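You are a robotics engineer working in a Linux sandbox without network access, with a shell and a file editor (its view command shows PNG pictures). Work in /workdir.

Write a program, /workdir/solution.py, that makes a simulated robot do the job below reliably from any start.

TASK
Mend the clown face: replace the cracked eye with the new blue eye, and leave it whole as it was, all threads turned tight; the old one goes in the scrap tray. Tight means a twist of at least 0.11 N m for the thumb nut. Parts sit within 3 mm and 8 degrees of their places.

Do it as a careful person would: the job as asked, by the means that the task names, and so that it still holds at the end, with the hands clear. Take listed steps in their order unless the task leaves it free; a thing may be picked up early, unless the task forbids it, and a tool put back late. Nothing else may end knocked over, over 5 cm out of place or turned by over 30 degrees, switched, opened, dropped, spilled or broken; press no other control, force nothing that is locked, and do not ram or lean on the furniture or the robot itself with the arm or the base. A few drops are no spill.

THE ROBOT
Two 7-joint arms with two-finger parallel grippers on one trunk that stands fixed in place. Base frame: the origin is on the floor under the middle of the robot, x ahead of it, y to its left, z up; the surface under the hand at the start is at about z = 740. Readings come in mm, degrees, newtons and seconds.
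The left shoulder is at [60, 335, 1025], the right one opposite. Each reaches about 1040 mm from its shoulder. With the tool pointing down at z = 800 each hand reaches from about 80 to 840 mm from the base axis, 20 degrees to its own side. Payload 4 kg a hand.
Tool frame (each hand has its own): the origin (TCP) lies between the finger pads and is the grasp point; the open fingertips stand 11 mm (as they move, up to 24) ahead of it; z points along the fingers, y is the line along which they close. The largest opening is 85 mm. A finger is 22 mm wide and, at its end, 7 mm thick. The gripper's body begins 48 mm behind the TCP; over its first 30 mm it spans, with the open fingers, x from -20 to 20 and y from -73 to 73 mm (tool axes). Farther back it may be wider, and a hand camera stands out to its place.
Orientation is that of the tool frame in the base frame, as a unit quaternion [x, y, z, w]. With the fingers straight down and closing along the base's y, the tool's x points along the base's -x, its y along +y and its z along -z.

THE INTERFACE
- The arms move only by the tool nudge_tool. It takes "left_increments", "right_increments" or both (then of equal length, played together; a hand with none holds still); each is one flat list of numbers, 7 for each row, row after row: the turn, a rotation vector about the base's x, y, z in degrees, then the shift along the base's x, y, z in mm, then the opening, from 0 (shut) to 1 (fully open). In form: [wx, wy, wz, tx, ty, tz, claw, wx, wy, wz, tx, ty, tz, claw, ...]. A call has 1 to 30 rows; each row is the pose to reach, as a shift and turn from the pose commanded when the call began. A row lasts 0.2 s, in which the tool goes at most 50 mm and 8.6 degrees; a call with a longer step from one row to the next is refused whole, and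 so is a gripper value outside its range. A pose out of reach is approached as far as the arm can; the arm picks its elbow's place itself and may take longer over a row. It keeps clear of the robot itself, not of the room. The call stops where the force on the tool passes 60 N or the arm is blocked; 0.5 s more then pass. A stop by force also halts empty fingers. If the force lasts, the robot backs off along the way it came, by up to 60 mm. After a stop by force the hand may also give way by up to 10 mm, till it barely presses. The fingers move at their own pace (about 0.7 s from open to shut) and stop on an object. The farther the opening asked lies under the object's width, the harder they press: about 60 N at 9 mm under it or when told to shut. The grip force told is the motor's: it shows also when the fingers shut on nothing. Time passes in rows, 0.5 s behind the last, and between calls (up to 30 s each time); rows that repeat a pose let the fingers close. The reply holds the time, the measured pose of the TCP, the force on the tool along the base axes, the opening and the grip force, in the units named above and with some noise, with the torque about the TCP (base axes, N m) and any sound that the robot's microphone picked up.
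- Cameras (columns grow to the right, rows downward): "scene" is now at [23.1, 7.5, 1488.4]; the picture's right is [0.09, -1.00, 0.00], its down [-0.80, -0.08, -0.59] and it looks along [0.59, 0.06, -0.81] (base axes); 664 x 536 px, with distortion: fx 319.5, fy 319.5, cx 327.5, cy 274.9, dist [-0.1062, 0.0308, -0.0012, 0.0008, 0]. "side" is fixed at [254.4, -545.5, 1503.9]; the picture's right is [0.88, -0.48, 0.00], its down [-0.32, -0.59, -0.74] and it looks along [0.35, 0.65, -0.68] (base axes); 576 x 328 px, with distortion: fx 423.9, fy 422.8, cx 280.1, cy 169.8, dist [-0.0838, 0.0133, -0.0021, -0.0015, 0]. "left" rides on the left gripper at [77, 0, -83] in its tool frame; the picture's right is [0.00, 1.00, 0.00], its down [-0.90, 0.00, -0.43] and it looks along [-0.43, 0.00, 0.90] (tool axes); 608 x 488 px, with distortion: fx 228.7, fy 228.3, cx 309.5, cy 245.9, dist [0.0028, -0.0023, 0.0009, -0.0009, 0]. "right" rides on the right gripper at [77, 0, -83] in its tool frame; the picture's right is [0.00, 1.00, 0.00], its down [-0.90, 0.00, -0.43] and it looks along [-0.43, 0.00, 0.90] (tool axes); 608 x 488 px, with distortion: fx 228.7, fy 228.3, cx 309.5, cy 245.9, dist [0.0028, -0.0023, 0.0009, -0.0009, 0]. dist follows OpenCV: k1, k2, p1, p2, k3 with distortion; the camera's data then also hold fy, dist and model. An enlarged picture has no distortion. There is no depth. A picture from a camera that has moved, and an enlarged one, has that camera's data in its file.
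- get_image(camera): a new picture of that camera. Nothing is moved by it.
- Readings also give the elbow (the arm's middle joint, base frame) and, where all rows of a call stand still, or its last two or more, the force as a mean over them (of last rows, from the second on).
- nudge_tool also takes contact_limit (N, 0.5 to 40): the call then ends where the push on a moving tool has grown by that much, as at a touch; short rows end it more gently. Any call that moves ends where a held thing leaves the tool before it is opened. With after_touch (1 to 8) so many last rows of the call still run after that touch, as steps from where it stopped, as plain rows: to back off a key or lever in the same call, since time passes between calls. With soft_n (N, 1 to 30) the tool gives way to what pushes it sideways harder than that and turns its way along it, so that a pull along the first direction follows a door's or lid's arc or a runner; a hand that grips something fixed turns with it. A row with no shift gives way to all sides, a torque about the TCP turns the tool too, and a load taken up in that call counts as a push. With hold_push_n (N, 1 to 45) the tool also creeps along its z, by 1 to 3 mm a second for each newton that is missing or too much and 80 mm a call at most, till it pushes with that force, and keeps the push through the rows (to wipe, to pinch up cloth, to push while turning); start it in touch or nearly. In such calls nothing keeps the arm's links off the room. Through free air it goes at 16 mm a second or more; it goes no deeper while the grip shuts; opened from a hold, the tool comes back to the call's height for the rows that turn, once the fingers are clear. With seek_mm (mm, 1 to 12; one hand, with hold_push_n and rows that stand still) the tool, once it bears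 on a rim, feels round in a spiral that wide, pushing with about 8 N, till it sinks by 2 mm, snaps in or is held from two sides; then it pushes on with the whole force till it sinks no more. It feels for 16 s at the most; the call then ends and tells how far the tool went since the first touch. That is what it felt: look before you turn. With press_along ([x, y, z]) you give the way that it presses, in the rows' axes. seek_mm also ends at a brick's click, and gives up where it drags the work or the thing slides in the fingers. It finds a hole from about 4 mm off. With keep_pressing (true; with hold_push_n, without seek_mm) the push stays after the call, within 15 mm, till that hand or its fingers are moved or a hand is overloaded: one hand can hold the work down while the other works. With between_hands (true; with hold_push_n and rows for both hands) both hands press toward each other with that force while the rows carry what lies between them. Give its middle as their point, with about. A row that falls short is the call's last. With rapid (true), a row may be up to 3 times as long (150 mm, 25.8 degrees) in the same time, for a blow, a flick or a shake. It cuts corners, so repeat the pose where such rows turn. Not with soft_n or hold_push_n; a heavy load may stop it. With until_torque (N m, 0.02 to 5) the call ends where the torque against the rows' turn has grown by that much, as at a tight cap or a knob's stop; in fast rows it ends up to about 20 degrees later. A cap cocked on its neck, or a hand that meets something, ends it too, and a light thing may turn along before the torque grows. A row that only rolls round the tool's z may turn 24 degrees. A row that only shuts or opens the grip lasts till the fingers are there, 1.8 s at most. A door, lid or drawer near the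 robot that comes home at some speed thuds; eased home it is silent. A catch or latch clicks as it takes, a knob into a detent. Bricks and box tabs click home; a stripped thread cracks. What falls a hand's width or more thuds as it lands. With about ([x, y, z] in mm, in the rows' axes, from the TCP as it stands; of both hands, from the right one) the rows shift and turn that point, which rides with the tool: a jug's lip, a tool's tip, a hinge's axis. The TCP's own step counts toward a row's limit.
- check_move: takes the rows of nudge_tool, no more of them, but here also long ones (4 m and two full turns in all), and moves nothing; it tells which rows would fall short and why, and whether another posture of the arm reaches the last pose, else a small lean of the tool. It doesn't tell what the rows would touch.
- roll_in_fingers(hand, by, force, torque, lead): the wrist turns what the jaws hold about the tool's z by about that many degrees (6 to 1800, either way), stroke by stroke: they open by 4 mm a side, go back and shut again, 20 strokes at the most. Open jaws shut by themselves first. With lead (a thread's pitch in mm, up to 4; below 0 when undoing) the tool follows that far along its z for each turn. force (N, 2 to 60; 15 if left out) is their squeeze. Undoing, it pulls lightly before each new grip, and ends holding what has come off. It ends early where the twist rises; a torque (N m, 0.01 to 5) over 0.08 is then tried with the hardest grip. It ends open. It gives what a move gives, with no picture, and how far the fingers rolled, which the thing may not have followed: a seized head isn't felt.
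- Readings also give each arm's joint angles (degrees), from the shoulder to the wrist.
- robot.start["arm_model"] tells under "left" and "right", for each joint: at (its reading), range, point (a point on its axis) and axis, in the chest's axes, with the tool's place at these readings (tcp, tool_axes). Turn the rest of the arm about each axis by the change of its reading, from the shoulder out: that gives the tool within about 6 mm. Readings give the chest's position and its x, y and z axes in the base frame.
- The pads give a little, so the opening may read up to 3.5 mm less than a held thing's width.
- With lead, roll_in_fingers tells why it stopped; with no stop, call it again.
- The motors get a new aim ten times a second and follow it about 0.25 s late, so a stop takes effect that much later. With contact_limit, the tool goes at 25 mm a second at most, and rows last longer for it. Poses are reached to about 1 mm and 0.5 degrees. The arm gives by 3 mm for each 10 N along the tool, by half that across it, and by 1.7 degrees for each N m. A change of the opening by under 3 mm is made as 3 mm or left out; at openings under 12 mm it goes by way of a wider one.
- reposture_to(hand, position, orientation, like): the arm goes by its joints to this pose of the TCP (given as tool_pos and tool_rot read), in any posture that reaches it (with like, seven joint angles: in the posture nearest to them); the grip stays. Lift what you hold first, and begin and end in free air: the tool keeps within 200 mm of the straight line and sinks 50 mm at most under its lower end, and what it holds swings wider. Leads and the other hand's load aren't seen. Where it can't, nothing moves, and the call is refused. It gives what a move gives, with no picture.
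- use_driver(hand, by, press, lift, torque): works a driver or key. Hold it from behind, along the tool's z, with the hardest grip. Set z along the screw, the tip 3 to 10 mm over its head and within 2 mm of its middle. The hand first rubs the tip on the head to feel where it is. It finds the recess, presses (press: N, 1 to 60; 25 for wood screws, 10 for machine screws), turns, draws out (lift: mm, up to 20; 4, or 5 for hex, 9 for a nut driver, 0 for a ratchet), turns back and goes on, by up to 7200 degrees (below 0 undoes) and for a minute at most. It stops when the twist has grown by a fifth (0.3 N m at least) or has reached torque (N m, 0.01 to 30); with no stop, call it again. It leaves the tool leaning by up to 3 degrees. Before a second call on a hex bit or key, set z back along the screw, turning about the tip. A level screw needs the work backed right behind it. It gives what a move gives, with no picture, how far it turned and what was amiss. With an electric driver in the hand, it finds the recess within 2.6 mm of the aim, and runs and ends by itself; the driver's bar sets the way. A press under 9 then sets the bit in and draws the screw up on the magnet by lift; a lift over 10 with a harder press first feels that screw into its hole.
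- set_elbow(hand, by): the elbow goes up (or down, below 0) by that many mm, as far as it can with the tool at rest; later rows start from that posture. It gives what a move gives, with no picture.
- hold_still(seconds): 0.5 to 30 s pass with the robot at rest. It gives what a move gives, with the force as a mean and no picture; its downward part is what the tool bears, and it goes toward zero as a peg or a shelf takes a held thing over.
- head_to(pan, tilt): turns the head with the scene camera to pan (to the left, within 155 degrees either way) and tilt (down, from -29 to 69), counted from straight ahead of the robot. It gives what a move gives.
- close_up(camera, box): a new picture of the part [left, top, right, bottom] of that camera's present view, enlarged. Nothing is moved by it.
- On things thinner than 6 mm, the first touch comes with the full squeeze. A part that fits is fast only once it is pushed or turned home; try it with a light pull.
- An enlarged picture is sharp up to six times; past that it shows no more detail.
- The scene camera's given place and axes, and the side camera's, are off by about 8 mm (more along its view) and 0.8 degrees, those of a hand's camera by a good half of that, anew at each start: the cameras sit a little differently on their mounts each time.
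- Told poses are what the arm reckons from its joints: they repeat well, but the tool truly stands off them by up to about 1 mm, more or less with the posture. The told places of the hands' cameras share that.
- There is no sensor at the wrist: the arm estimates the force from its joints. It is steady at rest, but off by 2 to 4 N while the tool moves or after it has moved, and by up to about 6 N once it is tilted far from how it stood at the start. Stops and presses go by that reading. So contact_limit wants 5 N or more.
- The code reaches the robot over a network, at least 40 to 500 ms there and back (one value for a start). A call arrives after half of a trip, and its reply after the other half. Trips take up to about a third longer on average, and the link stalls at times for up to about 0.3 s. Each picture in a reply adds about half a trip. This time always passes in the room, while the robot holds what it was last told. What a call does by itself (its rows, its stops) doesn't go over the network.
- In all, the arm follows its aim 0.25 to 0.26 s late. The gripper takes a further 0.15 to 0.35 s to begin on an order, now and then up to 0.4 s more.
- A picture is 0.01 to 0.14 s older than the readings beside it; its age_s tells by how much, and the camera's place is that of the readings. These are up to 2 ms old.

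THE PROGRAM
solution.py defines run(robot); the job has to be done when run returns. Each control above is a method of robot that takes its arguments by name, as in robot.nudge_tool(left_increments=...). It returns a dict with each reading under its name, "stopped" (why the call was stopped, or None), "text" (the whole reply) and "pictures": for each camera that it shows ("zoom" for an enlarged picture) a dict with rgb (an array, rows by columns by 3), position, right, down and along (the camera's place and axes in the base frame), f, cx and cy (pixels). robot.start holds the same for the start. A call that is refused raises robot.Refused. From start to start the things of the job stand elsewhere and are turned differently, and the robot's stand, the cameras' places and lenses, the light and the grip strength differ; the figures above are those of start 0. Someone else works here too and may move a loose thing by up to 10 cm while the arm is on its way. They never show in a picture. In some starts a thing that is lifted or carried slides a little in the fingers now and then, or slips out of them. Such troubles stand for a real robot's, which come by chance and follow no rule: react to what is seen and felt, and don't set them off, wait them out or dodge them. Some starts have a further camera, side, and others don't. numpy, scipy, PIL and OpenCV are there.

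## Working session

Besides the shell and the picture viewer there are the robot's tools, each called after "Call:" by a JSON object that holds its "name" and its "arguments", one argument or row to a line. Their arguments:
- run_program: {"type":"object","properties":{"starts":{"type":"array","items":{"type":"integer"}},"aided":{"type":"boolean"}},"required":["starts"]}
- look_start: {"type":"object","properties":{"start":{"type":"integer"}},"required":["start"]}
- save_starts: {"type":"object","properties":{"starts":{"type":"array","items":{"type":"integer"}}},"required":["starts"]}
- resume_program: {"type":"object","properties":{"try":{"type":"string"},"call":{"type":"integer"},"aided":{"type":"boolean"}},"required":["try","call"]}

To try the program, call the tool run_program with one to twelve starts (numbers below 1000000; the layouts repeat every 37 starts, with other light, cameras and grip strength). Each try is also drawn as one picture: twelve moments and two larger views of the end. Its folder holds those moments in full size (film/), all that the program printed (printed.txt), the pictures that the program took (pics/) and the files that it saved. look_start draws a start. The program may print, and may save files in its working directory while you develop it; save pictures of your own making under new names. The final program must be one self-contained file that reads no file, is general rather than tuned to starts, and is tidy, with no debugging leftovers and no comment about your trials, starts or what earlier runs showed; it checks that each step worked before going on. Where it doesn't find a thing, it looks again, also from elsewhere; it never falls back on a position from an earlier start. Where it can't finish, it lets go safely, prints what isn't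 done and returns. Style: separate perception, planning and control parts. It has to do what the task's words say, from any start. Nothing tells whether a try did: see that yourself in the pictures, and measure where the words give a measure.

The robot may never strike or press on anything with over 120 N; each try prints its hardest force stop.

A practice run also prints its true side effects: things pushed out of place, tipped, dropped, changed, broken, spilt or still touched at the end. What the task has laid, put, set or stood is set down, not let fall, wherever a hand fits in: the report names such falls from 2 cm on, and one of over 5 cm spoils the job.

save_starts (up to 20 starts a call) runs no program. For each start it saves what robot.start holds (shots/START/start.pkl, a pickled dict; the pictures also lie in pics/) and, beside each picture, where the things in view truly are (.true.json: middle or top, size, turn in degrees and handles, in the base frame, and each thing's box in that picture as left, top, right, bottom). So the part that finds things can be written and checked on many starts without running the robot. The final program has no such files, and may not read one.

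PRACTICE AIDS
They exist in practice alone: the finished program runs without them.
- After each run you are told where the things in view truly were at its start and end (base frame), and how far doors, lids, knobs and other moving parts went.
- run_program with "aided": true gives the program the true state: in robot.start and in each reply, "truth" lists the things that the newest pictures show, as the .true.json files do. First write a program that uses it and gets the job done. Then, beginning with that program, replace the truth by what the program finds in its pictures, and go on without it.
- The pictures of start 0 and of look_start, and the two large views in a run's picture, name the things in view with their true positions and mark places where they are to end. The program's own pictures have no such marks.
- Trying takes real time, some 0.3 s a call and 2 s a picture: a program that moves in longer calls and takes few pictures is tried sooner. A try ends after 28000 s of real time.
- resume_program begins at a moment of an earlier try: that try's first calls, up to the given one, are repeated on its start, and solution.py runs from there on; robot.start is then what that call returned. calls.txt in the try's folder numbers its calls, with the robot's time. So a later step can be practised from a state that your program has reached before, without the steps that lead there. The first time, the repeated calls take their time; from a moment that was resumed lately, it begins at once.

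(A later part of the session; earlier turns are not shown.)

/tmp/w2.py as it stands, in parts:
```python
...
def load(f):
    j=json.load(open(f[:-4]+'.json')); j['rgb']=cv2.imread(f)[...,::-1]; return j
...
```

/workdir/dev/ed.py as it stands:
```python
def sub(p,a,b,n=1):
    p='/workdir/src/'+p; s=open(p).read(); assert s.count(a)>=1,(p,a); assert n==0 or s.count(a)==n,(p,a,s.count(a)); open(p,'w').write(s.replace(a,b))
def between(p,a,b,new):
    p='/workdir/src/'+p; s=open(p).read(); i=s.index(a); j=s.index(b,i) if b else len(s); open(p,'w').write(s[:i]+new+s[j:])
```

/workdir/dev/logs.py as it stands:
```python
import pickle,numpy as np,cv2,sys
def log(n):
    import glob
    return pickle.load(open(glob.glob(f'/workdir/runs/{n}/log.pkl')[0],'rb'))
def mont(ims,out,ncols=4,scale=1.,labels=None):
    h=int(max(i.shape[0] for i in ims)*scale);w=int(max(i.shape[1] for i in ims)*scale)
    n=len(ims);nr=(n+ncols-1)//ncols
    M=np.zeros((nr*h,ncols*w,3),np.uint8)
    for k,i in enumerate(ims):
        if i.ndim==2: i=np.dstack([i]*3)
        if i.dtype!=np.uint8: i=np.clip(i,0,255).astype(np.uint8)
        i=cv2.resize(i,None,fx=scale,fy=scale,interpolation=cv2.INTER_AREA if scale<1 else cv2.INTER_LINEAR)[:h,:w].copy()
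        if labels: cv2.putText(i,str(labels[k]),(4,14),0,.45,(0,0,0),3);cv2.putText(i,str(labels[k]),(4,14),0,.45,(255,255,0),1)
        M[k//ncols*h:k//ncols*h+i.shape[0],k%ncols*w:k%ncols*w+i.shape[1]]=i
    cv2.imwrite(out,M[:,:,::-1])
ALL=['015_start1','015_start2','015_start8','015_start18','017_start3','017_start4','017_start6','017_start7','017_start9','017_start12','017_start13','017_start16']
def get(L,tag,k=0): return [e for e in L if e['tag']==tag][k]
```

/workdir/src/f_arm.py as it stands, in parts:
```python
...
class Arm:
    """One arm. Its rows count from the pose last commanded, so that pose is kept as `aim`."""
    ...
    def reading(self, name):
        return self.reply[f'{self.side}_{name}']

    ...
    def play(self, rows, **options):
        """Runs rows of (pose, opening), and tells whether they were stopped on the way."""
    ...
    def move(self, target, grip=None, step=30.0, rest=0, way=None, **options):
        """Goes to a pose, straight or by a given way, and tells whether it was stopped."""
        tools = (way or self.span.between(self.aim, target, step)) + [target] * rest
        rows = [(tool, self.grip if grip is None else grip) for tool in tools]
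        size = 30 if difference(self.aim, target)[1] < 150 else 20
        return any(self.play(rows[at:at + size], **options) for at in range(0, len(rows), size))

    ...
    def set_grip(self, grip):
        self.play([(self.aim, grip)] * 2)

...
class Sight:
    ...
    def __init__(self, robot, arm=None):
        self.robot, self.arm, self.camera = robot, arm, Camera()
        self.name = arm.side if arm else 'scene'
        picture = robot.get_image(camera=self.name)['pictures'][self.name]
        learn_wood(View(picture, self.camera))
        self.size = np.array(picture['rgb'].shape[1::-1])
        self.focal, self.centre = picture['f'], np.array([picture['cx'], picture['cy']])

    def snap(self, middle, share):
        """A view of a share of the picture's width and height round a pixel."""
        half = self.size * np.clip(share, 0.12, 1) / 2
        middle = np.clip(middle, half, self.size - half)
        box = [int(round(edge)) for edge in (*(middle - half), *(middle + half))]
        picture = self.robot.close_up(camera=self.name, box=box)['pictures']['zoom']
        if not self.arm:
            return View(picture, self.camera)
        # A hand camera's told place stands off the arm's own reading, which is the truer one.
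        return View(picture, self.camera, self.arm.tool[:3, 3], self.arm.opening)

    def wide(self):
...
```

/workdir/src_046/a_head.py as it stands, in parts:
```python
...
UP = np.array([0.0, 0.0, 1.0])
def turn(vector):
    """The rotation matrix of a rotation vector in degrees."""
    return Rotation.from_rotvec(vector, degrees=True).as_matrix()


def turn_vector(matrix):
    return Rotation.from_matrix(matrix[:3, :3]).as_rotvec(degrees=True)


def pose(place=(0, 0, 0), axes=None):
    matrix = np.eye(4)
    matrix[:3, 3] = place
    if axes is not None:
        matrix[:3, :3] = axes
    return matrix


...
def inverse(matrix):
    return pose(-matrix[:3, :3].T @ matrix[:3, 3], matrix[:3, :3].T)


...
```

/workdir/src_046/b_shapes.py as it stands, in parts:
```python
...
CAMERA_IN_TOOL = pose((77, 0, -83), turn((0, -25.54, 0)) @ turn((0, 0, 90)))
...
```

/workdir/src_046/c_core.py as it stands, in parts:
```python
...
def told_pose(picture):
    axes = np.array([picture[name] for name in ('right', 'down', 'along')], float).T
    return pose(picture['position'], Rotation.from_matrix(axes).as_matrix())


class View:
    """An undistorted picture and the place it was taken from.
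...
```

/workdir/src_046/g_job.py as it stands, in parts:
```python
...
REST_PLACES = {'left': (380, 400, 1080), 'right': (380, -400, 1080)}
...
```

Call:
{"name": "run_program", "arguments": {
  "starts": [119,167,120,166,162,55,187,226,236,240,158,129],
  "aided": true
}}

```text
start 119: the program ran to its end; ended at 592 s after 340 calls; force stops 0; side effects: none; picture: runs/048_start119/film.png
truly, at the start (base frame, mm): blue eye middle [664.0, 3.0, 804.0], turned -90.0 degrees; blue eye middle [763.0, -31.0, 757.0], turned -134.0 degrees; face plate middle [655.0, -15.0, 818.0], turned -90.0 degrees; cracked eye middle [664.0, -33.0, 804.0], turned -90.0 degrees; mend scrap top [666.0, 123.0, 744.0], turned -51.0 degrees; pinned hair strip middle [535.0, 304.0, 756.0], turned 0.0 degrees; pinned hair strip middle [591.0, 304.0, 756.0], turned 0.0 degrees; pinned hair strip middle [647.0, 304.0, 756.0], turned 0.0 degrees; scrap tray middle [666.0, 123.0, 751.0], turned -51.0 degrees
truly, at the end (base frame, mm): blue eye middle [664.0, 3.0, 804.0], turned -90.0 degrees; blue eye middle [664.0, -33.0, 804.0], turned 166.0 degrees; face plate middle [655.0, -15.0, 818.0], turned -90.0 degrees; cracked eye middle [666.0, 124.0, 761.0], turned -30.0 degrees; mend scrap top [666.0, 123.0, 744.0], turned -51.0 degrees; doll eye box middle [535.0, 720.0, 748.0], turned -6.0 degrees
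The clown face is mended, and the cracked eye is in the scrap tray.

start 167: the program ran to its end; ended at 688 s after 330 calls; force stops 0; side effects: none; picture: runs/048_start167/film.png
truly, at the start (base frame, mm): blue eye middle [722.0, -174.0, 757.0], turned -37.0 degrees; face plate middle [655.0, -65.0, 818.0], turned -90.0 degrees; cracked eye middle [664.0, -83.0, 804.0], turned -90.0 degrees; mend scrap top [521.0, -110.0, 744.0], turned 50.0 degrees; pinned hair strip middle [535.0, 254.0, 756.0], turned 0.0 degrees; scrap tray middle [521.0, -110.0, 751.0], turned 50.0 degrees; pinned hair strip middle [591.0, 254.0, 756.0], turned 0.0 degrees; pinned hair strip middle [647.0, 254.0, 756.0], turned 0.0 degrees; pinned hair strip middle [703.0, 254.0, 756.0], turned 0.0 degrees
truly, at the end (base frame, mm): blue eye middle [664.0, -83.0, 804.0], turned -87.0 degrees; face plate middle [655.0, -65.0, 818.0], turned -89.0 degrees; cracked eye middle [520.0, -109.0, 761.0], turned -40.0 degrees; mend scrap top [521.0, -110.0, 744.0], turned 50.0 degrees; doll eye box middle [535.0, 670.0, 748.0], turned -6.0 degrees
The clown face is mended, and the cracked eye is in the scrap tray.

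start 120: the program ran to its end; ended at 621 s after 347 calls; force stops 0; side effects: none; picture: runs/048_start120/film.png
truly, at the start (base frame, mm): blue eye middle [627.0, 150.0, 757.0], turned -8.0 degrees; face plate middle [605.0, -15.0, 818.0], turned -90.0 degrees; mend scrap top [582.0, -158.0, 744.0], turned -146.0 degrees; pinned hair strip middle [485.0, 304.0, 756.0], turned 0.0 degrees; scrap tray middle [582.0, -158.0, 751.0], turned -146.0 degrees; pinned hair strip middle [541.0, 304.0, 756.0], turned 0.0 degrees; pinned hair strip middle [597.0, 304.0, 756.0], turned 0.0 degrees; pinned hair strip middle [653.0, 304.0, 756.0], turned 0.0 degrees
truly, at the end (base frame, mm): blue eye middle [614.0, -33.0, 804.0], turned -68.0 degrees; face plate middle [605.0, -15.0, 818.0], turned -90.0 degrees; cracked eye middle [581.0, -157.0, 761.0], turned -36.0 degrees; mend scrap top [582.0, -158.0, 744.0], turned -146.0 degrees; doll eye box middle [485.0, 720.0, 748.0], turned -6.0 degrees; purple doll t-shirt middle [633.0, -502.0, 761.0], its own corners (two of the hem, then the upper outer ends) [[572.0, -581.0, 742.0], [622.0, -566.0, 762.0], [727.0, -581.0, 743.0], [596.0, -409.0, 741.0]], the middle of its top edge [720.0, -531.0, 748.0], 26% lying open
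The clown face is mended, and the cracked eye is in the scrap tray.

start 166: the program ran to its end; ended at 599 s after 329 calls; force stops 0; side effects: none; picture: runs/048_start166/film.png
truly, at the start (base frame, mm): blue eye middle [714.0, 103.0, 804.0], turned -90.0 degrees; blue eye middle [694.0, -32.0, 757.0], turned 84.0 degrees; face plate middle [705.0, 85.0, 818.0], turned -90.0 degrees; mend scrap top [527.0, 29.0, 744.0], turned -60.0 degrees; scrap tray middle [527.0, 29.0, 751.0], turned -60.0 degrees; pinned hair strip middle [585.0, 404.0, 756.0], turned 0.0 degrees; pinned hair strip middle [641.0, 404.0, 756.0], turned 0.0 degrees
truly, at the end (base frame, mm): blue eye middle [714.0, 103.0, 804.0], turned -90.0 degrees; blue eye middle [714.0, 67.0, 804.0], turned 144.0 degrees; face plate middle [705.0, 85.0, 818.0], turned -89.0 degrees; cracked eye middle [528.0, 29.0, 761.0], turned -150.0 degrees; mend scrap top [527.0, 29.0, 744.0], turned -60.0 degrees; pinned hair strip middle [585.0, 404.0, 756.0], turned 0.0 degrees; pinned hair strip middle [641.0, 404.0, 756.0], turned 0.0 degrees; pinned hair strip middle [697.0, 404.0, 756.0], turned 0.0 degrees
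The clown face is mended, and the cracked eye is in the scrap tray.

start 162: the program ran to its end; ended at 615 s after 318 calls; force stops 0; side effects: none; picture: runs/048_start162/film.png
truly, at the start (base frame, mm): blue eye middle [614.0, 103.0, 804.0], turned -90.0 degrees; blue eye middle [606.0, -18.0, 757.0], turned -109.0 degrees; face plate middle [605.0, 85.0, 818.0], turned -90.0 degrees; cracked eye middle [614.0, 67.0, 804.0], turned -90.0 degrees; mend scrap top [579.0, 246.0, 744.0], turned 142.0 degrees; pinned hair strip middle [485.0, 404.0, 756.0], turned 0.0 degrees; pinned hair strip middle [541.0, 404.0, 756.0], turned 0.0 degrees; pinned hair strip middle [597.0, 404.0, 756.0], turned 0.0 degrees; pinned hair strip middle [653.0, 404.0, 756.0], turned 0.0 degrees; scrap tray middle [579.0, 246.0, 751.0], turned 142.0 degrees; pinned hair strip middle [709.0, 404.0, 756.0], turned 0.0 degrees; pinned hair strip middle [765.0, 404.0, 756.0], turned 0.0 degrees; purple doll t-shirt middle [633.0, -402.0, 761.0], its own corners (two of the hem, then the upper outer ends) [[572.0, -481.0, 742.0], [622.0, -466.0, 762.0], [727.0, -481.0, 743.0], [596.0, -309.0, 741.0]], the middle of its top edge [720.0, -431.0, 748.0], 26% lying open
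truly, at the end (base frame, mm): blue eye middle [614.0, 103.0, 804.0], turned -90.0 degrees; blue eye middle [614.0, 67.0, 804.0], turned -149.0 degrees; face plate middle [605.0, 85.0, 818.0], turned -89.0 degrees; cracked eye middle [578.0, 246.0, 761.0], turned -49.0 degrees; mend scrap top [579.0, 246.0, 744.0], turned 142.0 degrees; pinned hair strip middle [485.0, 404.0, 756.0], turned 0.0 degrees; pinned hair strip middle [541.0, 404.0, 756.0], turned 0.0 degrees; pinned hair strip middle [597.0, 404.0, 756.0], turned 0.0 degrees; scrap tray middle [579.0, 246.0, 751.0], turned 142.0 degrees; pinned hair strip middle [653.0, 404.0, 756.0], turned 0.0 degrees
The clown face is mended, and the cracked eye is in the scrap tray.

start 55: the program ran to its end; ended at 600 s after 316 calls; force stops 0; side effects: none; picture: runs/048_start55/film.png
truly, at the start (base frame, mm): blue eye middle [714.0, 103.0, 804.0], turned -90.0 degrees; blue eye middle [694.0, -32.0, 757.0], turned 84.0 degrees; face plate middle [705.0, 85.0, 818.0], turned -90.0 degrees; cracked eye middle [714.0, 67.0, 804.0], turned -90.0 degrees; mend scrap top [527.0, 29.0, 744.0], turned -60.0 degrees; scrap tray middle [527.0, 29.0, 751.0], turned -60.0 degrees; pinned hair strip middle [585.0, 404.0, 756.0], turned 0.0 degrees; pinned hair strip middle [641.0, 404.0, 756.0], turned 0.0 degrees; pinned hair strip middle [697.0, 404.0, 756.0], turned 0.0 degrees; pinned hair strip middle [753.0, 404.0, 756.0], turned 0.0 degrees
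truly, at the end (base frame, mm): blue eye middle [714.0, 103.0, 804.0], turned -90.0 degrees; blue eye middle [714.0, 67.0, 804.0], turned 144.0 degrees; face plate middle [705.0, 85.0, 818.0], turned -89.0 degrees; cracked eye middle [529.0, 29.0, 761.0], turned -150.0 degrees; mend scrap top [527.0, 29.0, 744.0], turned -60.0 degrees; pinned hair strip middle [585.0, 404.0, 756.0], turned 0.0 degrees; pinned hair strip middle [641.0, 404.0, 756.0], turned 0.0 degrees; pinned hair strip middle [697.0, 404.0, 756.0], turned 0.0 degrees
The clown face is mended, and the cracked eye is in the scrap tray.

start 187: the program ran to its end; ended at 649 s after 321 calls; force stops 0; side effects: none; picture: runs/048_start187/film.png
truly, at the start (base frame, mm): blue eye middle [664.0, -47.0, 804.0], turned -90.0 degrees; blue eye middle [743.0, 31.0, 757.0], turned -15.0 degrees; face plate middle [655.0, -65.0, 818.0], turned -90.0 degrees; cracked eye middle [664.0, -83.0, 804.0], turned -90.0 degrees; mend scrap top [682.0, -218.0, 744.0], turned 5.0 degrees; scrap tray middle [682.0, -218.0, 751.0], turned 5.0 degrees; pinned hair strip middle [535.0, 254.0, 756.0], turned 0.0 degrees; pinned hair strip middle [591.0, 254.0, 756.0], turned 0.0 degrees; pinned hair strip middle [647.0, 254.0, 756.0], turned 0.0 degrees; pinned hair strip middle [703.0, 254.0, 756.0], turned 0.0 degrees; purple doll t-shirt middle [683.0, -552.0, 761.0], its own corners (two of the hem, then the upper outer ends) [[622.0, -631.0, 742.0], [672.0, -616.0, 762.0], [777.0, -631.0, 743.0], [646.0, -459.0, 741.0]], the middle of its top edge [770.0, -581.0, 748.0], 26% lying open
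truly, at the end (base frame, mm): blue eye middle [664.0, -47.0, 804.0], turned -90.0 degrees; blue eye middle [664.0, -82.0, 804.0], turned -95.0 degrees; face plate middle [655.0, -65.0, 818.0], turned -88.0 degrees; cracked eye middle [681.0, -218.0, 761.0], turned -45.0 degrees; mend scrap top [682.0, -218.0, 744.0], turned 5.0 degrees; doll eye box middle [535.0, 670.0, 748.0], turned -6.0 degrees
The clown face is mended, and the cracked eye is in the scrap tray.

start 226: the program ran to its end; ended at 597 s after 343 calls; force stops 0; side effects: none; picture: runs/048_start226/film.png
truly, at the start (base frame, mm): blue eye middle [614.0, 53.0, 804.0], turned -90.0 degrees; blue eye middle [562.0, 183.0, 757.0], turned 152.0 degrees; face plate middle [605.0, 35.0, 818.0], turned -90.0 degrees; cracked eye middle [614.0, 17.0, 804.0], turned -90.0 degrees; mend scrap top [528.0, -114.0, 744.0], turned -97.0 degrees; pinned hair strip middle [485.0, 354.0, 756.0], turned 0.0 degrees; pinned hair strip middle [541.0, 354.0, 756.0], turned 0.0 degrees; pinned hair strip middle [597.0, 354.0, 756.0], turned 0.0 degrees; scrap tray middle [528.0, -114.0, 751.0], turned -97.0 degrees; pinned hair strip middle [653.0, 354.0, 756.0], turned 0.0 degrees; pinned hair strip middle [709.0, 354.0, 756.0], turned 0.0 degrees; pinned hair strip middle [765.0, 354.0, 756.0], turned 0.0 degrees; leaflet middle [830.0, -28.0, 873.0], turned -106.0 degrees
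truly, at the end (base frame, mm): blue eye middle [614.0, 53.0, 804.0], turned -90.0 degrees; blue eye middle [614.0, 17.0, 804.0], turned -149.0 degrees; face plate middle [605.0, 35.0, 818.0], turned -89.0 degrees; cracked eye middle [530.0, -114.0, 761.0], turned -146.0 degrees; mend scrap top [528.0, -114.0, 744.0], turned -97.0 degrees; pinned hair strip middle [485.0, 354.0, 756.0], turned 0.0 degrees; pinned hair strip middle [541.0, 354.0, 756.0], turned 0.0 degrees; pinned hair strip middle [597.0, 354.0, 756.0], turned 0.0 degrees; pinned hair strip middle [653.0, 354.0, 756.0], turned 0.0 degrees
The clown face is mended, and the cracked eye is in the scrap tray.

start 236: the program ran to its end; ended at 678 s after 383 calls; force stops 0; side effects: none; picture: runs/048_start236/film.png
truly, at the start (base frame, mm): blue eye middle [614.0, 103.0, 804.0], turned -90.0 degrees; blue eye middle [606.0, -18.0, 757.0], turned -109.0 degrees; face plate middle [605.0, 85.0, 818.0], turned -90.0 degrees; cracked eye middle [614.0, 67.0, 804.0], turned -90.0 degrees; mend scrap top [579.0, 246.0, 744.0], turned 142.0 degrees; pinned hair strip middle [485.0, 404.0, 756.0], turned 0.0 degrees; scrap tray middle [579.0, 246.0, 751.0], turned 142.0 degrees; pinned hair strip middle [541.0, 404.0, 756.0], turned 0.0 degrees; pinned hair strip middle [597.0, 404.0, 756.0], turned 0.0 degrees
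truly, at the end (base frame, mm): blue eye middle [614.0, 103.0, 804.0], turned -90.0 degrees; blue eye middle [614.0, 67.0, 804.0], turned -48.0 degrees; face plate middle [605.0, 85.0, 818.0], turned -90.0 degrees; cracked eye middle [578.0, 246.0, 761.0], turned -148.0 degrees; mend scrap top [579.0, 246.0, 744.0], turned 142.0 degrees; pinned hair strip middle [485.0, 404.0, 756.0], turned 0.0 degrees; pinned hair strip middle [541.0, 404.0, 756.0], turned 0.0 degrees; pinned hair strip middle [597.0, 404.0, 756.0], turned 0.0 degrees; scrap tray middle [579.0, 246.0, 751.0], turned 142.0 degrees; pinned hair strip middle [653.0, 404.0, 756.0], turned 0.0 degrees
The clown face is mended, and the cracked eye is in the scrap tray.

start 240: the program ran to its end; ended at 749 s after 334 calls; force stops 0; side effects: none; picture: runs/048_start240/film.png
truly, at the start (base frame, mm): blue eye middle [714.0, 103.0, 804.0], turned -90.0 degrees; blue eye middle [694.0, -32.0, 757.0], turned 84.0 degrees; face plate middle [705.0, 85.0, 818.0], turned -90.0 degrees; mend scrap top [527.0, 29.0, 744.0], turned -60.0 degrees; pinned hair strip middle [585.0, 404.0, 756.0], turned 0.0 degrees; scrap tray middle [527.0, 29.0, 751.0], turned -60.0 degrees; pinned hair strip middle [641.0, 404.0, 756.0], turned 0.0 degrees; pinned hair strip middle [697.0, 404.0, 756.0], turned 0.0 degrees; pinned hair strip middle [753.0, 404.0, 756.0], turned 0.0 degrees
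truly, at the end (base frame, mm): blue eye middle [714.0, 103.0, 804.0], turned -90.0 degrees; blue eye middle [714.0, 67.0, 804.0], turned 144.0 degrees; face plate middle [705.0, 85.0, 818.0], turned -90.0 degrees; cracked eye middle [528.0, 28.0, 761.0], turned -150.0 degrees; mend scrap top [527.0, 29.0, 744.0], turned -60.0 degrees; pinned hair strip middle [585.0, 404.0, 756.0], turned 0.0 degrees; pinned hair strip middle [641.0, 404.0, 756.0], turned 0.0 degrees; pinned hair strip middle [697.0, 404.0, 756.0], turned 0.0 degrees
The clown face is mended, and the cracked eye is in the scrap tray.

start 158: the program ran to its end; ended at 601 s after 327 calls; force stops 0; side effects: none; picture: runs/048_start158/film.png
truly, at the start (base frame, mm): blue eye middle [664.0, 3.0, 804.0], turned -90.0 degrees; blue eye middle [724.0, 62.0, 757.0], turned 105.0 degrees; face plate middle [655.0, -15.0, 818.0], turned -90.0 degrees; cracked eye middle [664.0, -33.0, 804.0], turned -90.0 degrees; mend scrap top [484.0, -22.0, 744.0], turned -51.0 degrees; pinned hair strip middle [535.0, 304.0, 756.0], turned 0.0 degrees; scrap tray middle [484.0, -22.0, 751.0], turned -51.0 degrees; pinned hair strip middle [591.0, 304.0, 756.0], turned 0.0 degrees; pinned hair strip middle [647.0, 304.0, 756.0], turned 0.0 degrees; pinned hair strip middle [703.0, 304.0, 756.0], turned 0.0 degrees
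truly, at the end (base frame, mm): blue eye middle [664.0, 3.0, 804.0], turned -90.0 degrees; blue eye middle [664.0, -33.0, 804.0], turned 25.0 degrees; face plate middle [655.0, -15.0, 818.0], turned -91.0 degrees; cracked eye middle [484.0, -21.0, 761.0], turned -41.0 degrees; mend scrap top [484.0, -22.0, 744.0], turned -51.0 degrees; doll eye box middle [535.0, 720.0, 748.0], turned -6.0 degrees
The clown face is mended, and the cracked eye is in the scrap tray.

start 129: the program ran to its end; ended at 600 s after 326 calls; force stops 0; side effects: none; picture: runs/048_start129/film.png
truly, at the start (base frame, mm): blue eye middle [714.0, 103.0, 804.0], turned -90.0 degrees; blue eye middle [694.0, -32.0, 757.0], turned 84.0 degrees; face plate middle [705.0, 85.0, 818.0], turned -90.0 degrees; cracked eye middle [714.0, 67.0, 804.0], turned -90.0 degrees; mend scrap top [527.0, 29.0, 744.0], turned -60.0 degrees; scrap tray middle [527.0, 29.0, 751.0], turned -60.0 degrees; purple doll t-shirt middle [733.0, -401.0, 761.0], its own corners (two of the hem, then the upper outer ends) [[672.0, -481.0, 742.0], [722.0, -466.0, 762.0], [827.0, -481.0, 743.0], [696.0, -309.0, 741.0]], the middle of its top edge [820.0, -431.0, 748.0], 26% lying open; pinned hair strip middle [585.0, 404.0, 756.0], turned 0.0 degrees
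truly, at the end (base frame, mm): blue eye middle [714.0, 103.0, 804.0], turned -90.0 degrees; blue eye middle [714.0, 67.0, 804.0], turned 144.0 degrees; face plate middle [705.0, 85.0, 818.0], turned -89.0 degrees; cracked eye middle [529.0, 30.0, 761.0], turned -147.0 degrees; mend scrap top [527.0, 29.0, 744.0], turned -60.0 degrees; pinned hair strip middle [585.0, 404.0, 756.0], turned 0.0 degrees; pinned hair strip middle [641.0, 404.0, 756.0], turned 0.0 degrees; pinned hair strip middle [697.0, 404.0, 756.0], turned 0.0 degrees
The clown face is mended, and the cracked eye is in the scrap tray.
```

```bash
cd /workdir; python3 dev/sm.py 048; cat > /tmp/st.py <<'E'
exec(open('/workdir/dev/lib.py').read())
for d in sorted(glob.glob('runs/048_*')):
    L=[e for e in pickle.load(open(d+'/views.pkl','rb')) if e['tool'] is not None]
    O=np.array([(told_pose(e['pic'])@inverse(CAMERA_IN_TOOL))[:3,3]-e['reading'][:3,3] for e in L])
    A=np.vstack([np.c_[np.eye(3),e['reading'][:3,:3]] for e in L])
    x=np.linalg.solve(A.T@A+1e-3*np.eye(6),A.T@O.ravel()); r=np.linalg.norm((O.ravel()-A@x).reshape(-1,3),axis=1)
    print(d[9:],len(L),'base',x[:3].round(1),'tool',x[3:].round(1),'res',np.percentile(r,[50,90,100]).round(2), [(L[i]['n'],r[i].round(1)) for i in np.argsort(-r)[:3]])
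E
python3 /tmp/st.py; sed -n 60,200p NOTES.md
```

```text
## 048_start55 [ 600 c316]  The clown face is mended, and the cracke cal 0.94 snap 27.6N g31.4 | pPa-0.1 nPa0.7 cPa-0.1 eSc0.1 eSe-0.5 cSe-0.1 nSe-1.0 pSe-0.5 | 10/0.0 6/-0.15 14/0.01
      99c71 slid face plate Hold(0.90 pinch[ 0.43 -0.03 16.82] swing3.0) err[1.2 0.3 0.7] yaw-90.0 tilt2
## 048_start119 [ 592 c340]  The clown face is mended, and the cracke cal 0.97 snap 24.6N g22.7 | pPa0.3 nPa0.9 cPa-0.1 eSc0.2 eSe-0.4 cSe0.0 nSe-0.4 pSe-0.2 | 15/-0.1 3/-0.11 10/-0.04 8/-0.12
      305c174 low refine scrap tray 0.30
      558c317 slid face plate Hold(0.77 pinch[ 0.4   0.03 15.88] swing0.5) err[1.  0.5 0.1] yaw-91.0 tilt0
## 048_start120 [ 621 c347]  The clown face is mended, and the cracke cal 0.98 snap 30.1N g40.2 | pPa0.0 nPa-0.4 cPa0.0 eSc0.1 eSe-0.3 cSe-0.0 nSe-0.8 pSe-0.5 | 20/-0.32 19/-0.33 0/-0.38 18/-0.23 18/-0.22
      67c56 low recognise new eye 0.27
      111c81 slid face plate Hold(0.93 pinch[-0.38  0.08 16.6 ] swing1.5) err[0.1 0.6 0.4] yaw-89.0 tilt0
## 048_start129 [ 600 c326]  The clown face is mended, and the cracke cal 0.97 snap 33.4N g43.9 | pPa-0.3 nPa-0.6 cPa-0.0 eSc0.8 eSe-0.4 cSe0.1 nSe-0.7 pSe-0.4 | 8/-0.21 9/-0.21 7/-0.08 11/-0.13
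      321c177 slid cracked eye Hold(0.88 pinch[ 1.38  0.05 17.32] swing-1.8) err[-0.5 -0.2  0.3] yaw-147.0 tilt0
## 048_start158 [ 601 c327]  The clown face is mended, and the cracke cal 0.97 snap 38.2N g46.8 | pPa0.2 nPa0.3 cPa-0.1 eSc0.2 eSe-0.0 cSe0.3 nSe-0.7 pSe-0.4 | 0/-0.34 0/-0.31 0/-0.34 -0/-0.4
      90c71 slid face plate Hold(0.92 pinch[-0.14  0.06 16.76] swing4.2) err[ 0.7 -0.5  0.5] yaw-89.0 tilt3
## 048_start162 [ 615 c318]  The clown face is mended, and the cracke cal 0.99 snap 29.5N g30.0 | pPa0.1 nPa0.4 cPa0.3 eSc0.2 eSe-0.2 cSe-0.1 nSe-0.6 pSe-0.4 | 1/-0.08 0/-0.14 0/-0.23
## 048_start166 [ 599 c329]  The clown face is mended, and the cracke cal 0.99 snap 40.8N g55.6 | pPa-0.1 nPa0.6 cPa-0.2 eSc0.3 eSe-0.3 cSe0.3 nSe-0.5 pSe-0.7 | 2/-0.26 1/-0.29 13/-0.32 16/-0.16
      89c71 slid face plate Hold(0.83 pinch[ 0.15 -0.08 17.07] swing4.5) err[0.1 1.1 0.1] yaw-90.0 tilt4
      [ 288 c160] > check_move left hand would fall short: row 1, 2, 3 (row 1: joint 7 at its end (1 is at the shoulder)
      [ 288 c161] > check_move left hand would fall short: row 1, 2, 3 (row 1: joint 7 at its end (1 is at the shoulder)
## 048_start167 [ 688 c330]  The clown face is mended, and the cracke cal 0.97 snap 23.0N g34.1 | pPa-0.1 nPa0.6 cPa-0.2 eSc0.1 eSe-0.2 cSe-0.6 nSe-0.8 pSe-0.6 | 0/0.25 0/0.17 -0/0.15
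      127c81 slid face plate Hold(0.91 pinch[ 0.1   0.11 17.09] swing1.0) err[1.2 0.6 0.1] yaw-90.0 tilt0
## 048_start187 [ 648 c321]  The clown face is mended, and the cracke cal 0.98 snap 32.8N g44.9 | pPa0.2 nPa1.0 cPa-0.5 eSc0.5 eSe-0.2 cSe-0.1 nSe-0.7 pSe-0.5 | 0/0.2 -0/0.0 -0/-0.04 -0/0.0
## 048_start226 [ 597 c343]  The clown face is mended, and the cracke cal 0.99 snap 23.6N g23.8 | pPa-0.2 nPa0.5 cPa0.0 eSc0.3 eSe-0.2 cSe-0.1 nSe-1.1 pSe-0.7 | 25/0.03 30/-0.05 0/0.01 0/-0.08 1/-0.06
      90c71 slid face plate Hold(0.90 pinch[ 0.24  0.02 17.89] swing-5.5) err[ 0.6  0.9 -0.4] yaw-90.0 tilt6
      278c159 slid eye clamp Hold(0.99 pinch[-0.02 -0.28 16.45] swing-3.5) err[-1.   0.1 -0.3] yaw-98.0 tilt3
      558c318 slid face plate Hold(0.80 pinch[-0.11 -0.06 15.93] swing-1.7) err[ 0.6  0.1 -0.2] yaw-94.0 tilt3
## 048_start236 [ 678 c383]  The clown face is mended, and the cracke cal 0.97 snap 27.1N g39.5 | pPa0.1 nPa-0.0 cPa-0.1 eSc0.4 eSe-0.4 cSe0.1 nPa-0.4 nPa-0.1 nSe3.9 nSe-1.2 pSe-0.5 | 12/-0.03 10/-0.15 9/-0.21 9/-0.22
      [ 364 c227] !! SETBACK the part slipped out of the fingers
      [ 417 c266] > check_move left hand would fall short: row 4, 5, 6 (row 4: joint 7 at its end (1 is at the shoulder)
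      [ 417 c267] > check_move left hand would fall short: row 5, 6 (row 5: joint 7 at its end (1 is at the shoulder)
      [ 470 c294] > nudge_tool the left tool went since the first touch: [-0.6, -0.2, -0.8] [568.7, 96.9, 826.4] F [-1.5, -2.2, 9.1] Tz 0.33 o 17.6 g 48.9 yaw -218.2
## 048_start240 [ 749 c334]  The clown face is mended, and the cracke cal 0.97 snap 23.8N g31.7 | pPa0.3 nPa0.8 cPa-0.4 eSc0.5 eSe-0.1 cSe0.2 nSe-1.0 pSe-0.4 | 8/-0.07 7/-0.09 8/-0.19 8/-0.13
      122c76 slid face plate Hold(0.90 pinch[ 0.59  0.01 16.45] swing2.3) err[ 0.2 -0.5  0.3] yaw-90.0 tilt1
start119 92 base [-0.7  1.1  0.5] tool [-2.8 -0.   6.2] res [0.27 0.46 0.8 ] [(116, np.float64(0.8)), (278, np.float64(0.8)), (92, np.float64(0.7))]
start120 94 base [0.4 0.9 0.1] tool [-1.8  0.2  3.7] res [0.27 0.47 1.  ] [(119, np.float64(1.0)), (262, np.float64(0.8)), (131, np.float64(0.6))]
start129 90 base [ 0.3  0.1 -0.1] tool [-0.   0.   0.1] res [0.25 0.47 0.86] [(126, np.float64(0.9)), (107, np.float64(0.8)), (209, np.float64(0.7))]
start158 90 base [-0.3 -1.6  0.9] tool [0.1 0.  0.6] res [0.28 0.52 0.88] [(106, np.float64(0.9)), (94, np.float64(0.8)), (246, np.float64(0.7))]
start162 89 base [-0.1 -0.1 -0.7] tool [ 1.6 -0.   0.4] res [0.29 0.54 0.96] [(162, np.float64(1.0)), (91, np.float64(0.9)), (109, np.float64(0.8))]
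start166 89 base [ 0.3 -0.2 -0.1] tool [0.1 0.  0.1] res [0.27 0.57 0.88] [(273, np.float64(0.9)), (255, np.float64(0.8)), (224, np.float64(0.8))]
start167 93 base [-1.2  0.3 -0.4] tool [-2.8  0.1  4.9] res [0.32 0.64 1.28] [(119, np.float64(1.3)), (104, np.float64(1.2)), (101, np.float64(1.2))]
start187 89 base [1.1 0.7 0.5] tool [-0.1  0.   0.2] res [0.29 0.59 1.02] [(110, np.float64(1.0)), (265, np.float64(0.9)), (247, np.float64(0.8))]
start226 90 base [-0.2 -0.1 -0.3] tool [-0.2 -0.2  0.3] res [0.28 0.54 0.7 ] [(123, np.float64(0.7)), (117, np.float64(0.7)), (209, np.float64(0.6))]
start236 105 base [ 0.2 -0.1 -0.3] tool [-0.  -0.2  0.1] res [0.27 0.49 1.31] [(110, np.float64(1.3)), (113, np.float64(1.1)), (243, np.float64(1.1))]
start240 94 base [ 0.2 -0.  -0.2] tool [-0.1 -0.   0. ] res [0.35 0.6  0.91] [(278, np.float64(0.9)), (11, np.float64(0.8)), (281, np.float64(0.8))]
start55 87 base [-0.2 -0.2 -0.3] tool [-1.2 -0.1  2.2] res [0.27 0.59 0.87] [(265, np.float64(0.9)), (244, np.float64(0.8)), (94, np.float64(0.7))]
```

```bash
cd /workdir; cat > /tmp/st.py <<'E'
exec(open('/workdir/dev/lib.py').read())
import re,collections
G=collections.defaultdict(list)
for d in sorted(glob.glob('runs/048_*')):
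    L=[e for e in pickle.load(open(d+'/views.pkl','rb')) if e['tool'] is not None]
    lines=open(d+'/out.txt').read().split('\n')
    tag={}
    for l in lines:
        m=re.match(r'\[\s*\d+ c(\d+)\]\s+= (\w+)',l)
        if m: tag.setdefault(int(m[1]),m[2])
    O=np.array([(told_pose(e['pic'])@inverse(CAMERA_IN_TOOL))[:3,3]-e['reading'][:3,3] for e in L])
    A=np.vstack([np.c_[np.eye(3),e['reading'][:3,:3]] for e in L])
    x=np.linalg.solve(A.T@A+1e-3*np.eye(6),A.T@O.ravel()); R=(O.ravel()-A@x).reshape(-1,3)
    for e,r in zip(L,R): G[tag.get(e['n'],'other')].append(r)
for k,v in G.items():
    v=np.array(v); print(k,len(v),v.mean(0).round(2),v.std(0).round(2),np.percentile(np.linalg.norm(v,axis=1),[50,90,100]).round(2))
E
python3 /tmp/st.py; grep -n "^.*tighten" -A14 runs/048_start167/out.txt | cut -c1-220 | head -40;  grep -n "^.*tighten" -A14 runs/048_start187/out.txt | cut -c1-220 | head -40
```

```text
other 205 [ 0.03 -0.    0.06] [0.15 0.18 0.17] [0.25 0.44 0.67]
mount_by_fingers 12 [0.02 0.02 0.2 ] [0.27 0.24 0.2 ] [0.38 0.63 0.77]
recognise_face 12 [-0.07 -0.09  0.14] [0.15 0.17 0.21] [0.35 0.5  0.55]
mount_by_face 12 [ 0.06  0.06 -0.04] [0.08 0.12 0.11] [0.16 0.31 0.37]
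recognise 27 [0.04 0.04 0.03] [0.15 0.17 0.18] [0.25 0.43 0.49]
refine 344 [0.02 0.01 0.02] [0.18 0.18 0.22] [0.28 0.49 1.06]
take_hold 99 [-0.    0.02 -0.01] [0.15 0.16 0.14] [0.24 0.35 0.55]
check_hold 98 [0.02 0.01 0.05] [0.17 0.15 0.17] [0.24 0.42 0.61]
blueness 12 [0.03 0.   0.1 ] [0.17 0.13 0.16] [0.24 0.42 0.45]
measure 281 [-0.06 -0.02 -0.11] [0.26 0.26 0.3 ] [0.39 0.74 1.31]
169:[ 608 c280]  tighten 
170-[ 612 c283]     > nudge_tool stopped in row 2 (right hand): the torque grew by the amount asked [630.0, -68.0, 828.3] F [-1.3, 0.3, -0.4] Tz 0.25 o 18.8 g 39.9 yaw 37.6
171-[ 618 c287]     > nudge_tool stopped in row 2 (right hand): the torque grew by the amount asked [630.1, -67.9, 828.6] F [-1.6, 0.6, 1.6] Tz 0.17 o 18.5 g 43.7 yaw 37.9
172-[ 624 c291]     > nudge_tool stopped in row 2 (right hand): the torque grew by the amount asked [630.0, -68.1, 828.5] F [-1.3, 0.5, 0.8] Tz 0.15 o 18.5 g 38.7 yaw 38.4
173-[ 630 c295]     > nudge_tool  [629.3, -66.2, 828.4] F [-1.4, -0.5, 0.9] Tz 0.22 o 18.8 g 39.6 yaw 18.4
174-[ 632 c297]   = measure  None h=-0.08 err[0.2 0.2 0.5] yaw-21.0 tilt0
175-[ 632 c297] fit_plate 
176-[ 632 c297]  bring face plate Seat
177-[ 632 c298]   = first_in_reach  Plan(0.02 P[646.9 -64.8 853.1][ 0. -0.  0.]) 
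178-[ 632 c298]   take face plate P[-7.9  0.  59. ][-0. -0.  0.]
179-[ 639 c302]    = refine face plate Fit(0.86 P[ 614.9 -225.   740.4] h-1.9 t0.0) err[ 1.3 -0.1  0.7] yaw-92.0 tilt0
180-[ 643 c303]    = feel_toward  -0.66 
181-[ 643 c304]    = refine face plate Fit(0.82 P[ 614.5 -224.8  740.4] h-2.0 t0.0) err[0.9 0.2 0.7] yaw-92.0 tilt0
182-[ 645 c306]    = take_hold face plate Hold(0.83 pinch[-0.35 -0.11 15.85] swing-0.2) err[1.2 0.1 0.7] yaw-92.0 tilt0
183-[ 645 c306]   put Seat
167:[ 568 c268]  tighten 
168-[ 573 c271]     > nudge_tool stopped in row 2 (right hand): the torque grew by the amount asked [630.1, -67.7, 828.3] F [-0.6, 0.0, 0.2] Tz 0.2 o 18.2 g 44.4 yaw 37.8
169-[ 578 c275]     > nudge_tool stopped in row 2 (right hand): the torque grew by the amount asked [630.1, -67.8, 828.3] F [-0.2, -0.4, 0.6] Tz 0.0 o 18.2 g 49.1 yaw 38.2
170-[ 584 c279]     > nudge_tool stopped in row 2 (right hand): the torque grew by the amount asked [630.1, -67.8, 828.5] F [-1.2, 0.2, 1.3] Tz -0.04 o 17.5 g 50.2 yaw 38.5
171-[ 589 c283]     > nudge_tool stopped in row 2 (right hand): the torque grew by the amount asked [630.1, -67.8, 828.6] F [-2.0, -0.5, 0.9] Tz 0.0 o 17.5 g 50.5 yaw 38.4
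172-[ 591 c285]   = measure  None h=-0.16 err[0.4 0.2 0.3] yaw-28.0 tilt0
173-[ 591 c285] fit_plate 
174-[ 591 c285]  bring face plate Seat
175-[ 591 c286]   = first_in_reach  Plan(0.01 P[647.1 -65.1 852.9][ 0. -0.  0.]) 
176-[ 591 c286]   take face plate P[-7.9  0.  59. ][-0. -0.  0.]
177-[ 597 c290]    = refine face plate Fit(0.83 P[485.7 -64.7 740.2] h0.3 t0.0) err[ 1.2 -0.7  0.5] yaw-90.0 tilt0
178-[ 600 c291]    = feel_toward  0.33 
179-[ 600 c292]    = refine face plate Fit(0.82 P[485.7 -64.7 740.2] h-0.3 t0.0) err[ 1.1 -0.7  0.5] yaw-90.0 tilt0
180-[ 603 c294]    = take_hold face plate Hold(0.74 pinch[ 0.23 -0.04 16.53] swing0.1) err[ 1.2 -0.5  0.5] yaw-90.0 tilt0
181-[ 603 c294]   put Seat
```

```bash
cd /workdir; python3 - <<'E'
exec(open('/workdir/dev/ed.py').read())
sub('f_arm.py','''        # A hand camera's told place stands off the arm's own reading, which is the truer one.
        return View(picture, self.camera, self.arm.tool[:3, 3], self.arm.opening)
''','''        return View(picture, self.camera, self.tool_place(picture), self.arm.opening)

    def tool_place(self, picture):
        """Where the tool is in a picture, which may be a little later than the arm's last reading.

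        The camera's told place follows the tool, but stands off the arm's readings by a shift in
        the base frame and another in the tool's. Both are learnt from all pictures so far.
        """
        tool = told_pose(picture) @ inverse(CAMERA_IN_TOOL)
        self.frames.append(np.c_[np.eye(3), tool[:3, :3]])
        self.offsets.append((tool - self.arm.tool)[:3, 3])
        shifts = np.linalg.lstsq(np.vstack(self.frames), np.ravel(self.offsets), rcond=0.01)[0]
        return tool[:3, 3] - self.frames[-1] @ shifts
''')
sub('f_arm.py','''np.array([picture['cx'], picture['cy']])
''','''np.array([picture['cx'], picture['cy']])
        self.frames, self.offsets = [], []
''')
E
grep -n "frames" src/*.py; awk 'length>100' src/*.py
for s in 187 167 119 226 162; do grep -A12 " tighten" runs/048_start$s/out.txt | grep -E "measure|nudge" | tail -2 | cut -c1-150; done; sed -n 281,286p runs/048_start187/calls.txt
cat > dev/x.py <<'E'
def _run(robot):
    arms = {side: Arm(robot, side) for side in REST_PLACES}
    a = min(arms.values(), key=lambda a: a.tool[2, 3])
    def nut():
        r = robot.close_up(camera=a.side, box=[150, 150, 450, 400])
        return [(t.get('yaw'), t['centre'][2]) for t in r.get('truth', []) if 'nut' in t['name']]
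    base = a.aim
    about = base @ pose((-5, 0, 0))
    def at(angle): return pose(about[:3, 3], turn(UP * angle) @ about[:3, :3]) @ pose((5, 0, 0))
    for grip, last in ((24, 4), (8, 30)):
        a.move(at(0), 24, rest=2)
        a.set_grip(grip)
        out = ['grip %s start %s Tz0 %.2f' % (grip, nut(), a.reading('ft_torque')[2])]
        for angle in np.r_[np.arange(1, 4.1, 1), np.arange(6, last + 1, 3)]:
            a.play([(at(angle), grip)])
            out.append('%.0f:%.1f/%.2f%s' % (angle, turn_vector(a.tool @ inverse(base))[2], a.reading('ft_torque')[2], nut()[:1] if grip < 20 else ''))
        print(' '.join(out))
E
./build.sh hook x; rm -f out.txt
```

```text
src/f_arm.py:125:        self.frames, self.offsets = [], []
src/f_arm.py:144:        self.frames.append(np.c_[np.eye(3), tool[:3, :3]])
src/f_arm.py:146:        shifts = np.linalg.lstsq(np.vstack(self.frames), np.ravel(self.offsets), rcond=0.01)[0]
src/f_arm.py:147:        return tool[:3, 3] - self.frames[-1] @ shifts
[ 589 c283]     > nudge_tool stopped in row 2 (right hand): the torque grew by the amount asked [630.1, -67.8, 828.6] F [-2.0, -0.5, 0.9] Tz 0.0 o 17.
[ 591 c285]   = measure  None h=-0.16 err[0.4 0.2 0.3] yaw-28.0 tilt0
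[ 630 c295]     > nudge_tool  [629.3, -66.2, 828.4] F [-1.4, -0.5, 0.9] Tz 0.22 o 18.8 g 39.6 yaw 18.4
[ 632 c297]   = measure  None h=-0.08 err[0.2 0.2 0.5] yaw-21.0 tilt0
[ 542 c301]     > nudge_tool stopped in row 4 (right hand): the torque grew by the amount asked [629.8, -17.5, 828.5] F [0.3, 1.3, 0.7] Tz -0.12 o 17.
[ 543 c303]   = measure  None h=0.16 err[ 0.5 -0.2  0.4] yaw-170.0 tilt0
[ 542 c302]     > nudge_tool  [579.1, 34.3, 827.8] F [-1.5, 1.3, -0.3] Tz 0.02 o 18.2 g 33.5 yaw 18.1
[ 543 c304]   = measure  None h=-0.07 err[-0.3  0.9 -0.1] yaw30.0 tilt0
[ 562 c282]     > nudge_tool  [579.8, 83.8, 828.4] F [0.7, -1.9, 3.6] Tz -0.14 o 18.5 g 38.5 yaw 18.8
[ 564 c284]   = measure  None h=0.02 err[0.1 0.1 0.4] yaw-101.0 tilt0
281 586.4 s nudge_tool
282 588.0 s nudge_tool
283 589.1 s nudge_tool
284 590.7 s nudge_tool
285 591.0 s close_up
286 592.1 s check_move
2104 solution.py
```

Call:
{"name": "resume_program", "arguments": {
  "try": "048_start187",
  "call": 284,
  "aided": true
}}

```text
start 187: the program ran to its end; ended at 623 s after 36 calls; force stops 0; side effects: mend nut is still touched; picture: runs/049_start187/film.png
truly, at the start (base frame, mm): blue eye middle [664.0, -47.0, 804.0], turned -90.0 degrees; blue eye middle [743.0, 31.0, 757.0], turned -15.0 degrees; face plate middle [655.0, -65.0, 818.0], turned -90.0 degrees; cracked eye middle [664.0, -83.0, 804.0], turned -90.0 degrees; mend scrap top [682.0, -218.0, 744.0], turned 5.0 degrees; scrap tray middle [682.0, -218.0, 751.0], turned 5.0 degrees; pinned hair strip middle [535.0, 254.0, 756.0], turned 0.0 degrees; pinned hair strip middle [591.0, 254.0, 756.0], turned 0.0 degrees; pinned hair strip middle [647.0, 254.0, 756.0], turned 0.0 degrees; pinned hair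 strip middle [703.0, 254.0, 756.0], turned 0.0 degrees; purple doll t-shirt middle [683.0, -552.0, 761.0], its own corners (two of the hem, then the upper outer ends) [[622.0, -631.0, 742.0], [672.0, -616.0, 762.0], [777.0, -631.0, 743.0], [646.0, -459.0, 741.0]], the middle of its top edge [770.0, -581.0, 748.0], 26% lying open
truly, at the end (base frame, mm): blue eye middle [664.0, -47.0, 804.0], turned -90.0 degrees; blue eye middle [665.0, -82.0, 804.0], turned -95.0 degrees; eye clamp middle [652.0, -64.0, 798.0], turned -89.0 degrees; thumb nut middle [634.0, -65.0, 808.0], turned -13.0 degrees; face plate middle [485.0, -64.0, 766.0], turned -90.0 degrees; cracked eye middle [681.0, -218.0, 761.0], turned -45.0 degrees; mend scrap top [682.0, -218.0, 744.0], turned 5.0 degrees; scrap tray middle [682.0, -218.0, 751.0], turned 5.0 degrees; leaflet middle [914.0, -74.0, 873.0], turned -94.0 degrees; pinned hair strip middle [647.0, 254.0, 756.0], turned 0.0 degrees; pinned hair strip middle [591.0, 254.0, 756.0], turned 0.0 degrees; pinned hair strip middle [703.0, 254.0, 756.0], turned 0.0 degrees; pinned hair strip middle [535.0, 254.0, 756.0], turned 0.0 degrees; pinned hair strip middle [759.0, 254.0, 756.0], turned 0.0 degrees; pinned hair strip middle [815.0, 254.0, 756.0], turned 0.0 degrees; doll eye box middle [535.0, 670.0, 748.0], turned -6.0 degrees
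grip 24 start [(-28.0, 807.0)] Tz0 0.06 1:1.0/0.01 2:2.0/0.11 3:2.9/0.11 4:4.0/0.11
grip 8 start [(-28.0, 807.0)] Tz0 0.03 1:0.6/-0.13[(-28.0, 807.0)] 2:1.6/-0.23[(-27.0, 807.0)] 3:2.6/-0.28[(-27.0, 807.0)] 4:3.4/-0.31[(-27.0, 807.0)] 6:5.4/-0.18[(-25.0, 807.0)] 9:8.4/-0.17[(-23.0, 807.0)] 12:11.6/-0.07[(-19.0, 807.0)] 15:14.7/0.05[(-16.0, 807.0)] 18:17.0/-0.16[(-14.0, 808.0)] 21:17.3/-0.05[(-14.0, 808.0)] 24:17.3/-0.01[(-14.0, 808.0)] 27:17.4/0.03[(-14.0, 808.0)] 30:17.4/0.01[(-13.0, 808.0)]
```

Call:
{"name": "resume_program", "arguments": {
  "try": "048_start226",
  "call": 303,
  "aided": true
}}

```text
start 226: the program ran to its end; ended at 565 s after 36 calls; force stops 0; side effects: mend nut is still touched; picture: runs/050_start226/film.png
truly, at the start (base frame, mm): blue eye middle [614.0, 53.0, 804.0], turned -90.0 degrees; blue eye middle [562.0, 183.0, 757.0], turned 152.0 degrees; face plate middle [605.0, 35.0, 818.0], turned -90.0 degrees; cracked eye middle [614.0, 17.0, 804.0], turned -90.0 degrees; mend scrap top [528.0, -114.0, 744.0], turned -97.0 degrees; pinned hair strip middle [485.0, 354.0, 756.0], turned 0.0 degrees; pinned hair strip middle [541.0, 354.0, 756.0], turned 0.0 degrees; pinned hair strip middle [597.0, 354.0, 756.0], turned 0.0 degrees; scrap tray middle [528.0, -114.0, 751.0], turned -97.0 degrees; pinned hair strip middle [653.0, 354.0, 756.0], turned 0.0 degrees; pinned hair strip middle [709.0, 354.0, 756.0], turned 0.0 degrees; pinned hair strip middle [765.0, 354.0, 756.0], turned 0.0 degrees; leaflet middle [830.0, -28.0, 873.0], turned -106.0 degrees
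truly, at the end (base frame, mm): blue eye middle [614.0, 53.0, 804.0], turned -90.0 degrees; blue eye middle [614.0, 17.0, 804.0], turned -149.0 degrees; eye clamp middle [602.0, 35.0, 798.0], turned -90.0 degrees; thumb nut middle [584.0, 35.0, 808.0], turned 60.0 degrees; face plate middle [434.0, 35.0, 766.0], turned -91.0 degrees; cracked eye middle [530.0, -114.0, 761.0], turned -146.0 degrees; mend scrap top [528.0, -114.0, 744.0], turned -97.0 degrees; scrap tray middle [528.0, -114.0, 751.0], turned -97.0 degrees; leaflet middle [830.0, -28.0, 873.0], turned -106.0 degrees; pinned hair strip middle [597.0, 354.0, 756.0], turned 0.0 degrees; pinned hair strip middle [541.0, 354.0, 756.0], turned 0.0 degrees; pinned hair strip middle [653.0, 354.0, 756.0], turned 0.0 degrees; pinned hair strip middle [485.0, 354.0, 756.0], turned 0.0 degrees; pinned hair strip middle [709.0, 354.0, 756.0], turned 0.0 degrees; pinned hair strip middle [765.0, 354.0, 756.0], turned 0.0 degrees
grip 24 start [(30.0, 807.0)] Tz0 0.01 1:1.2/0.01 2:2.1/0.01 3:3.1/0.05 4:4.2/0.04
grip 8 start [(30.0, 807.0)] Tz0 0.02 1:0.7/-0.10[(31.0, 808.0)] 2:1.5/-0.03[(32.0, 808.0)] 3:2.9/-0.10[(33.0, 808.0)] 4:3.7/-0.08[(34.0, 808.0)] 6:5.7/-0.07[(36.0, 808.0)] 9:8.8/-0.08[(39.0, 808.0)] 12:11.9/-0.04[(42.0, 808.0)] 15:14.9/-0.01[(45.0, 808.0)] 18:17.8/-0.03[(48.0, 808.0)] 21:21.0/-0.02[(51.0, 808.0)] 24:23.9/-0.01[(54.0, 808.0)] 27:26.8/0.03[(57.0, 808.0)] 30:30.1/0.00[(60.0, 808.0)]
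```

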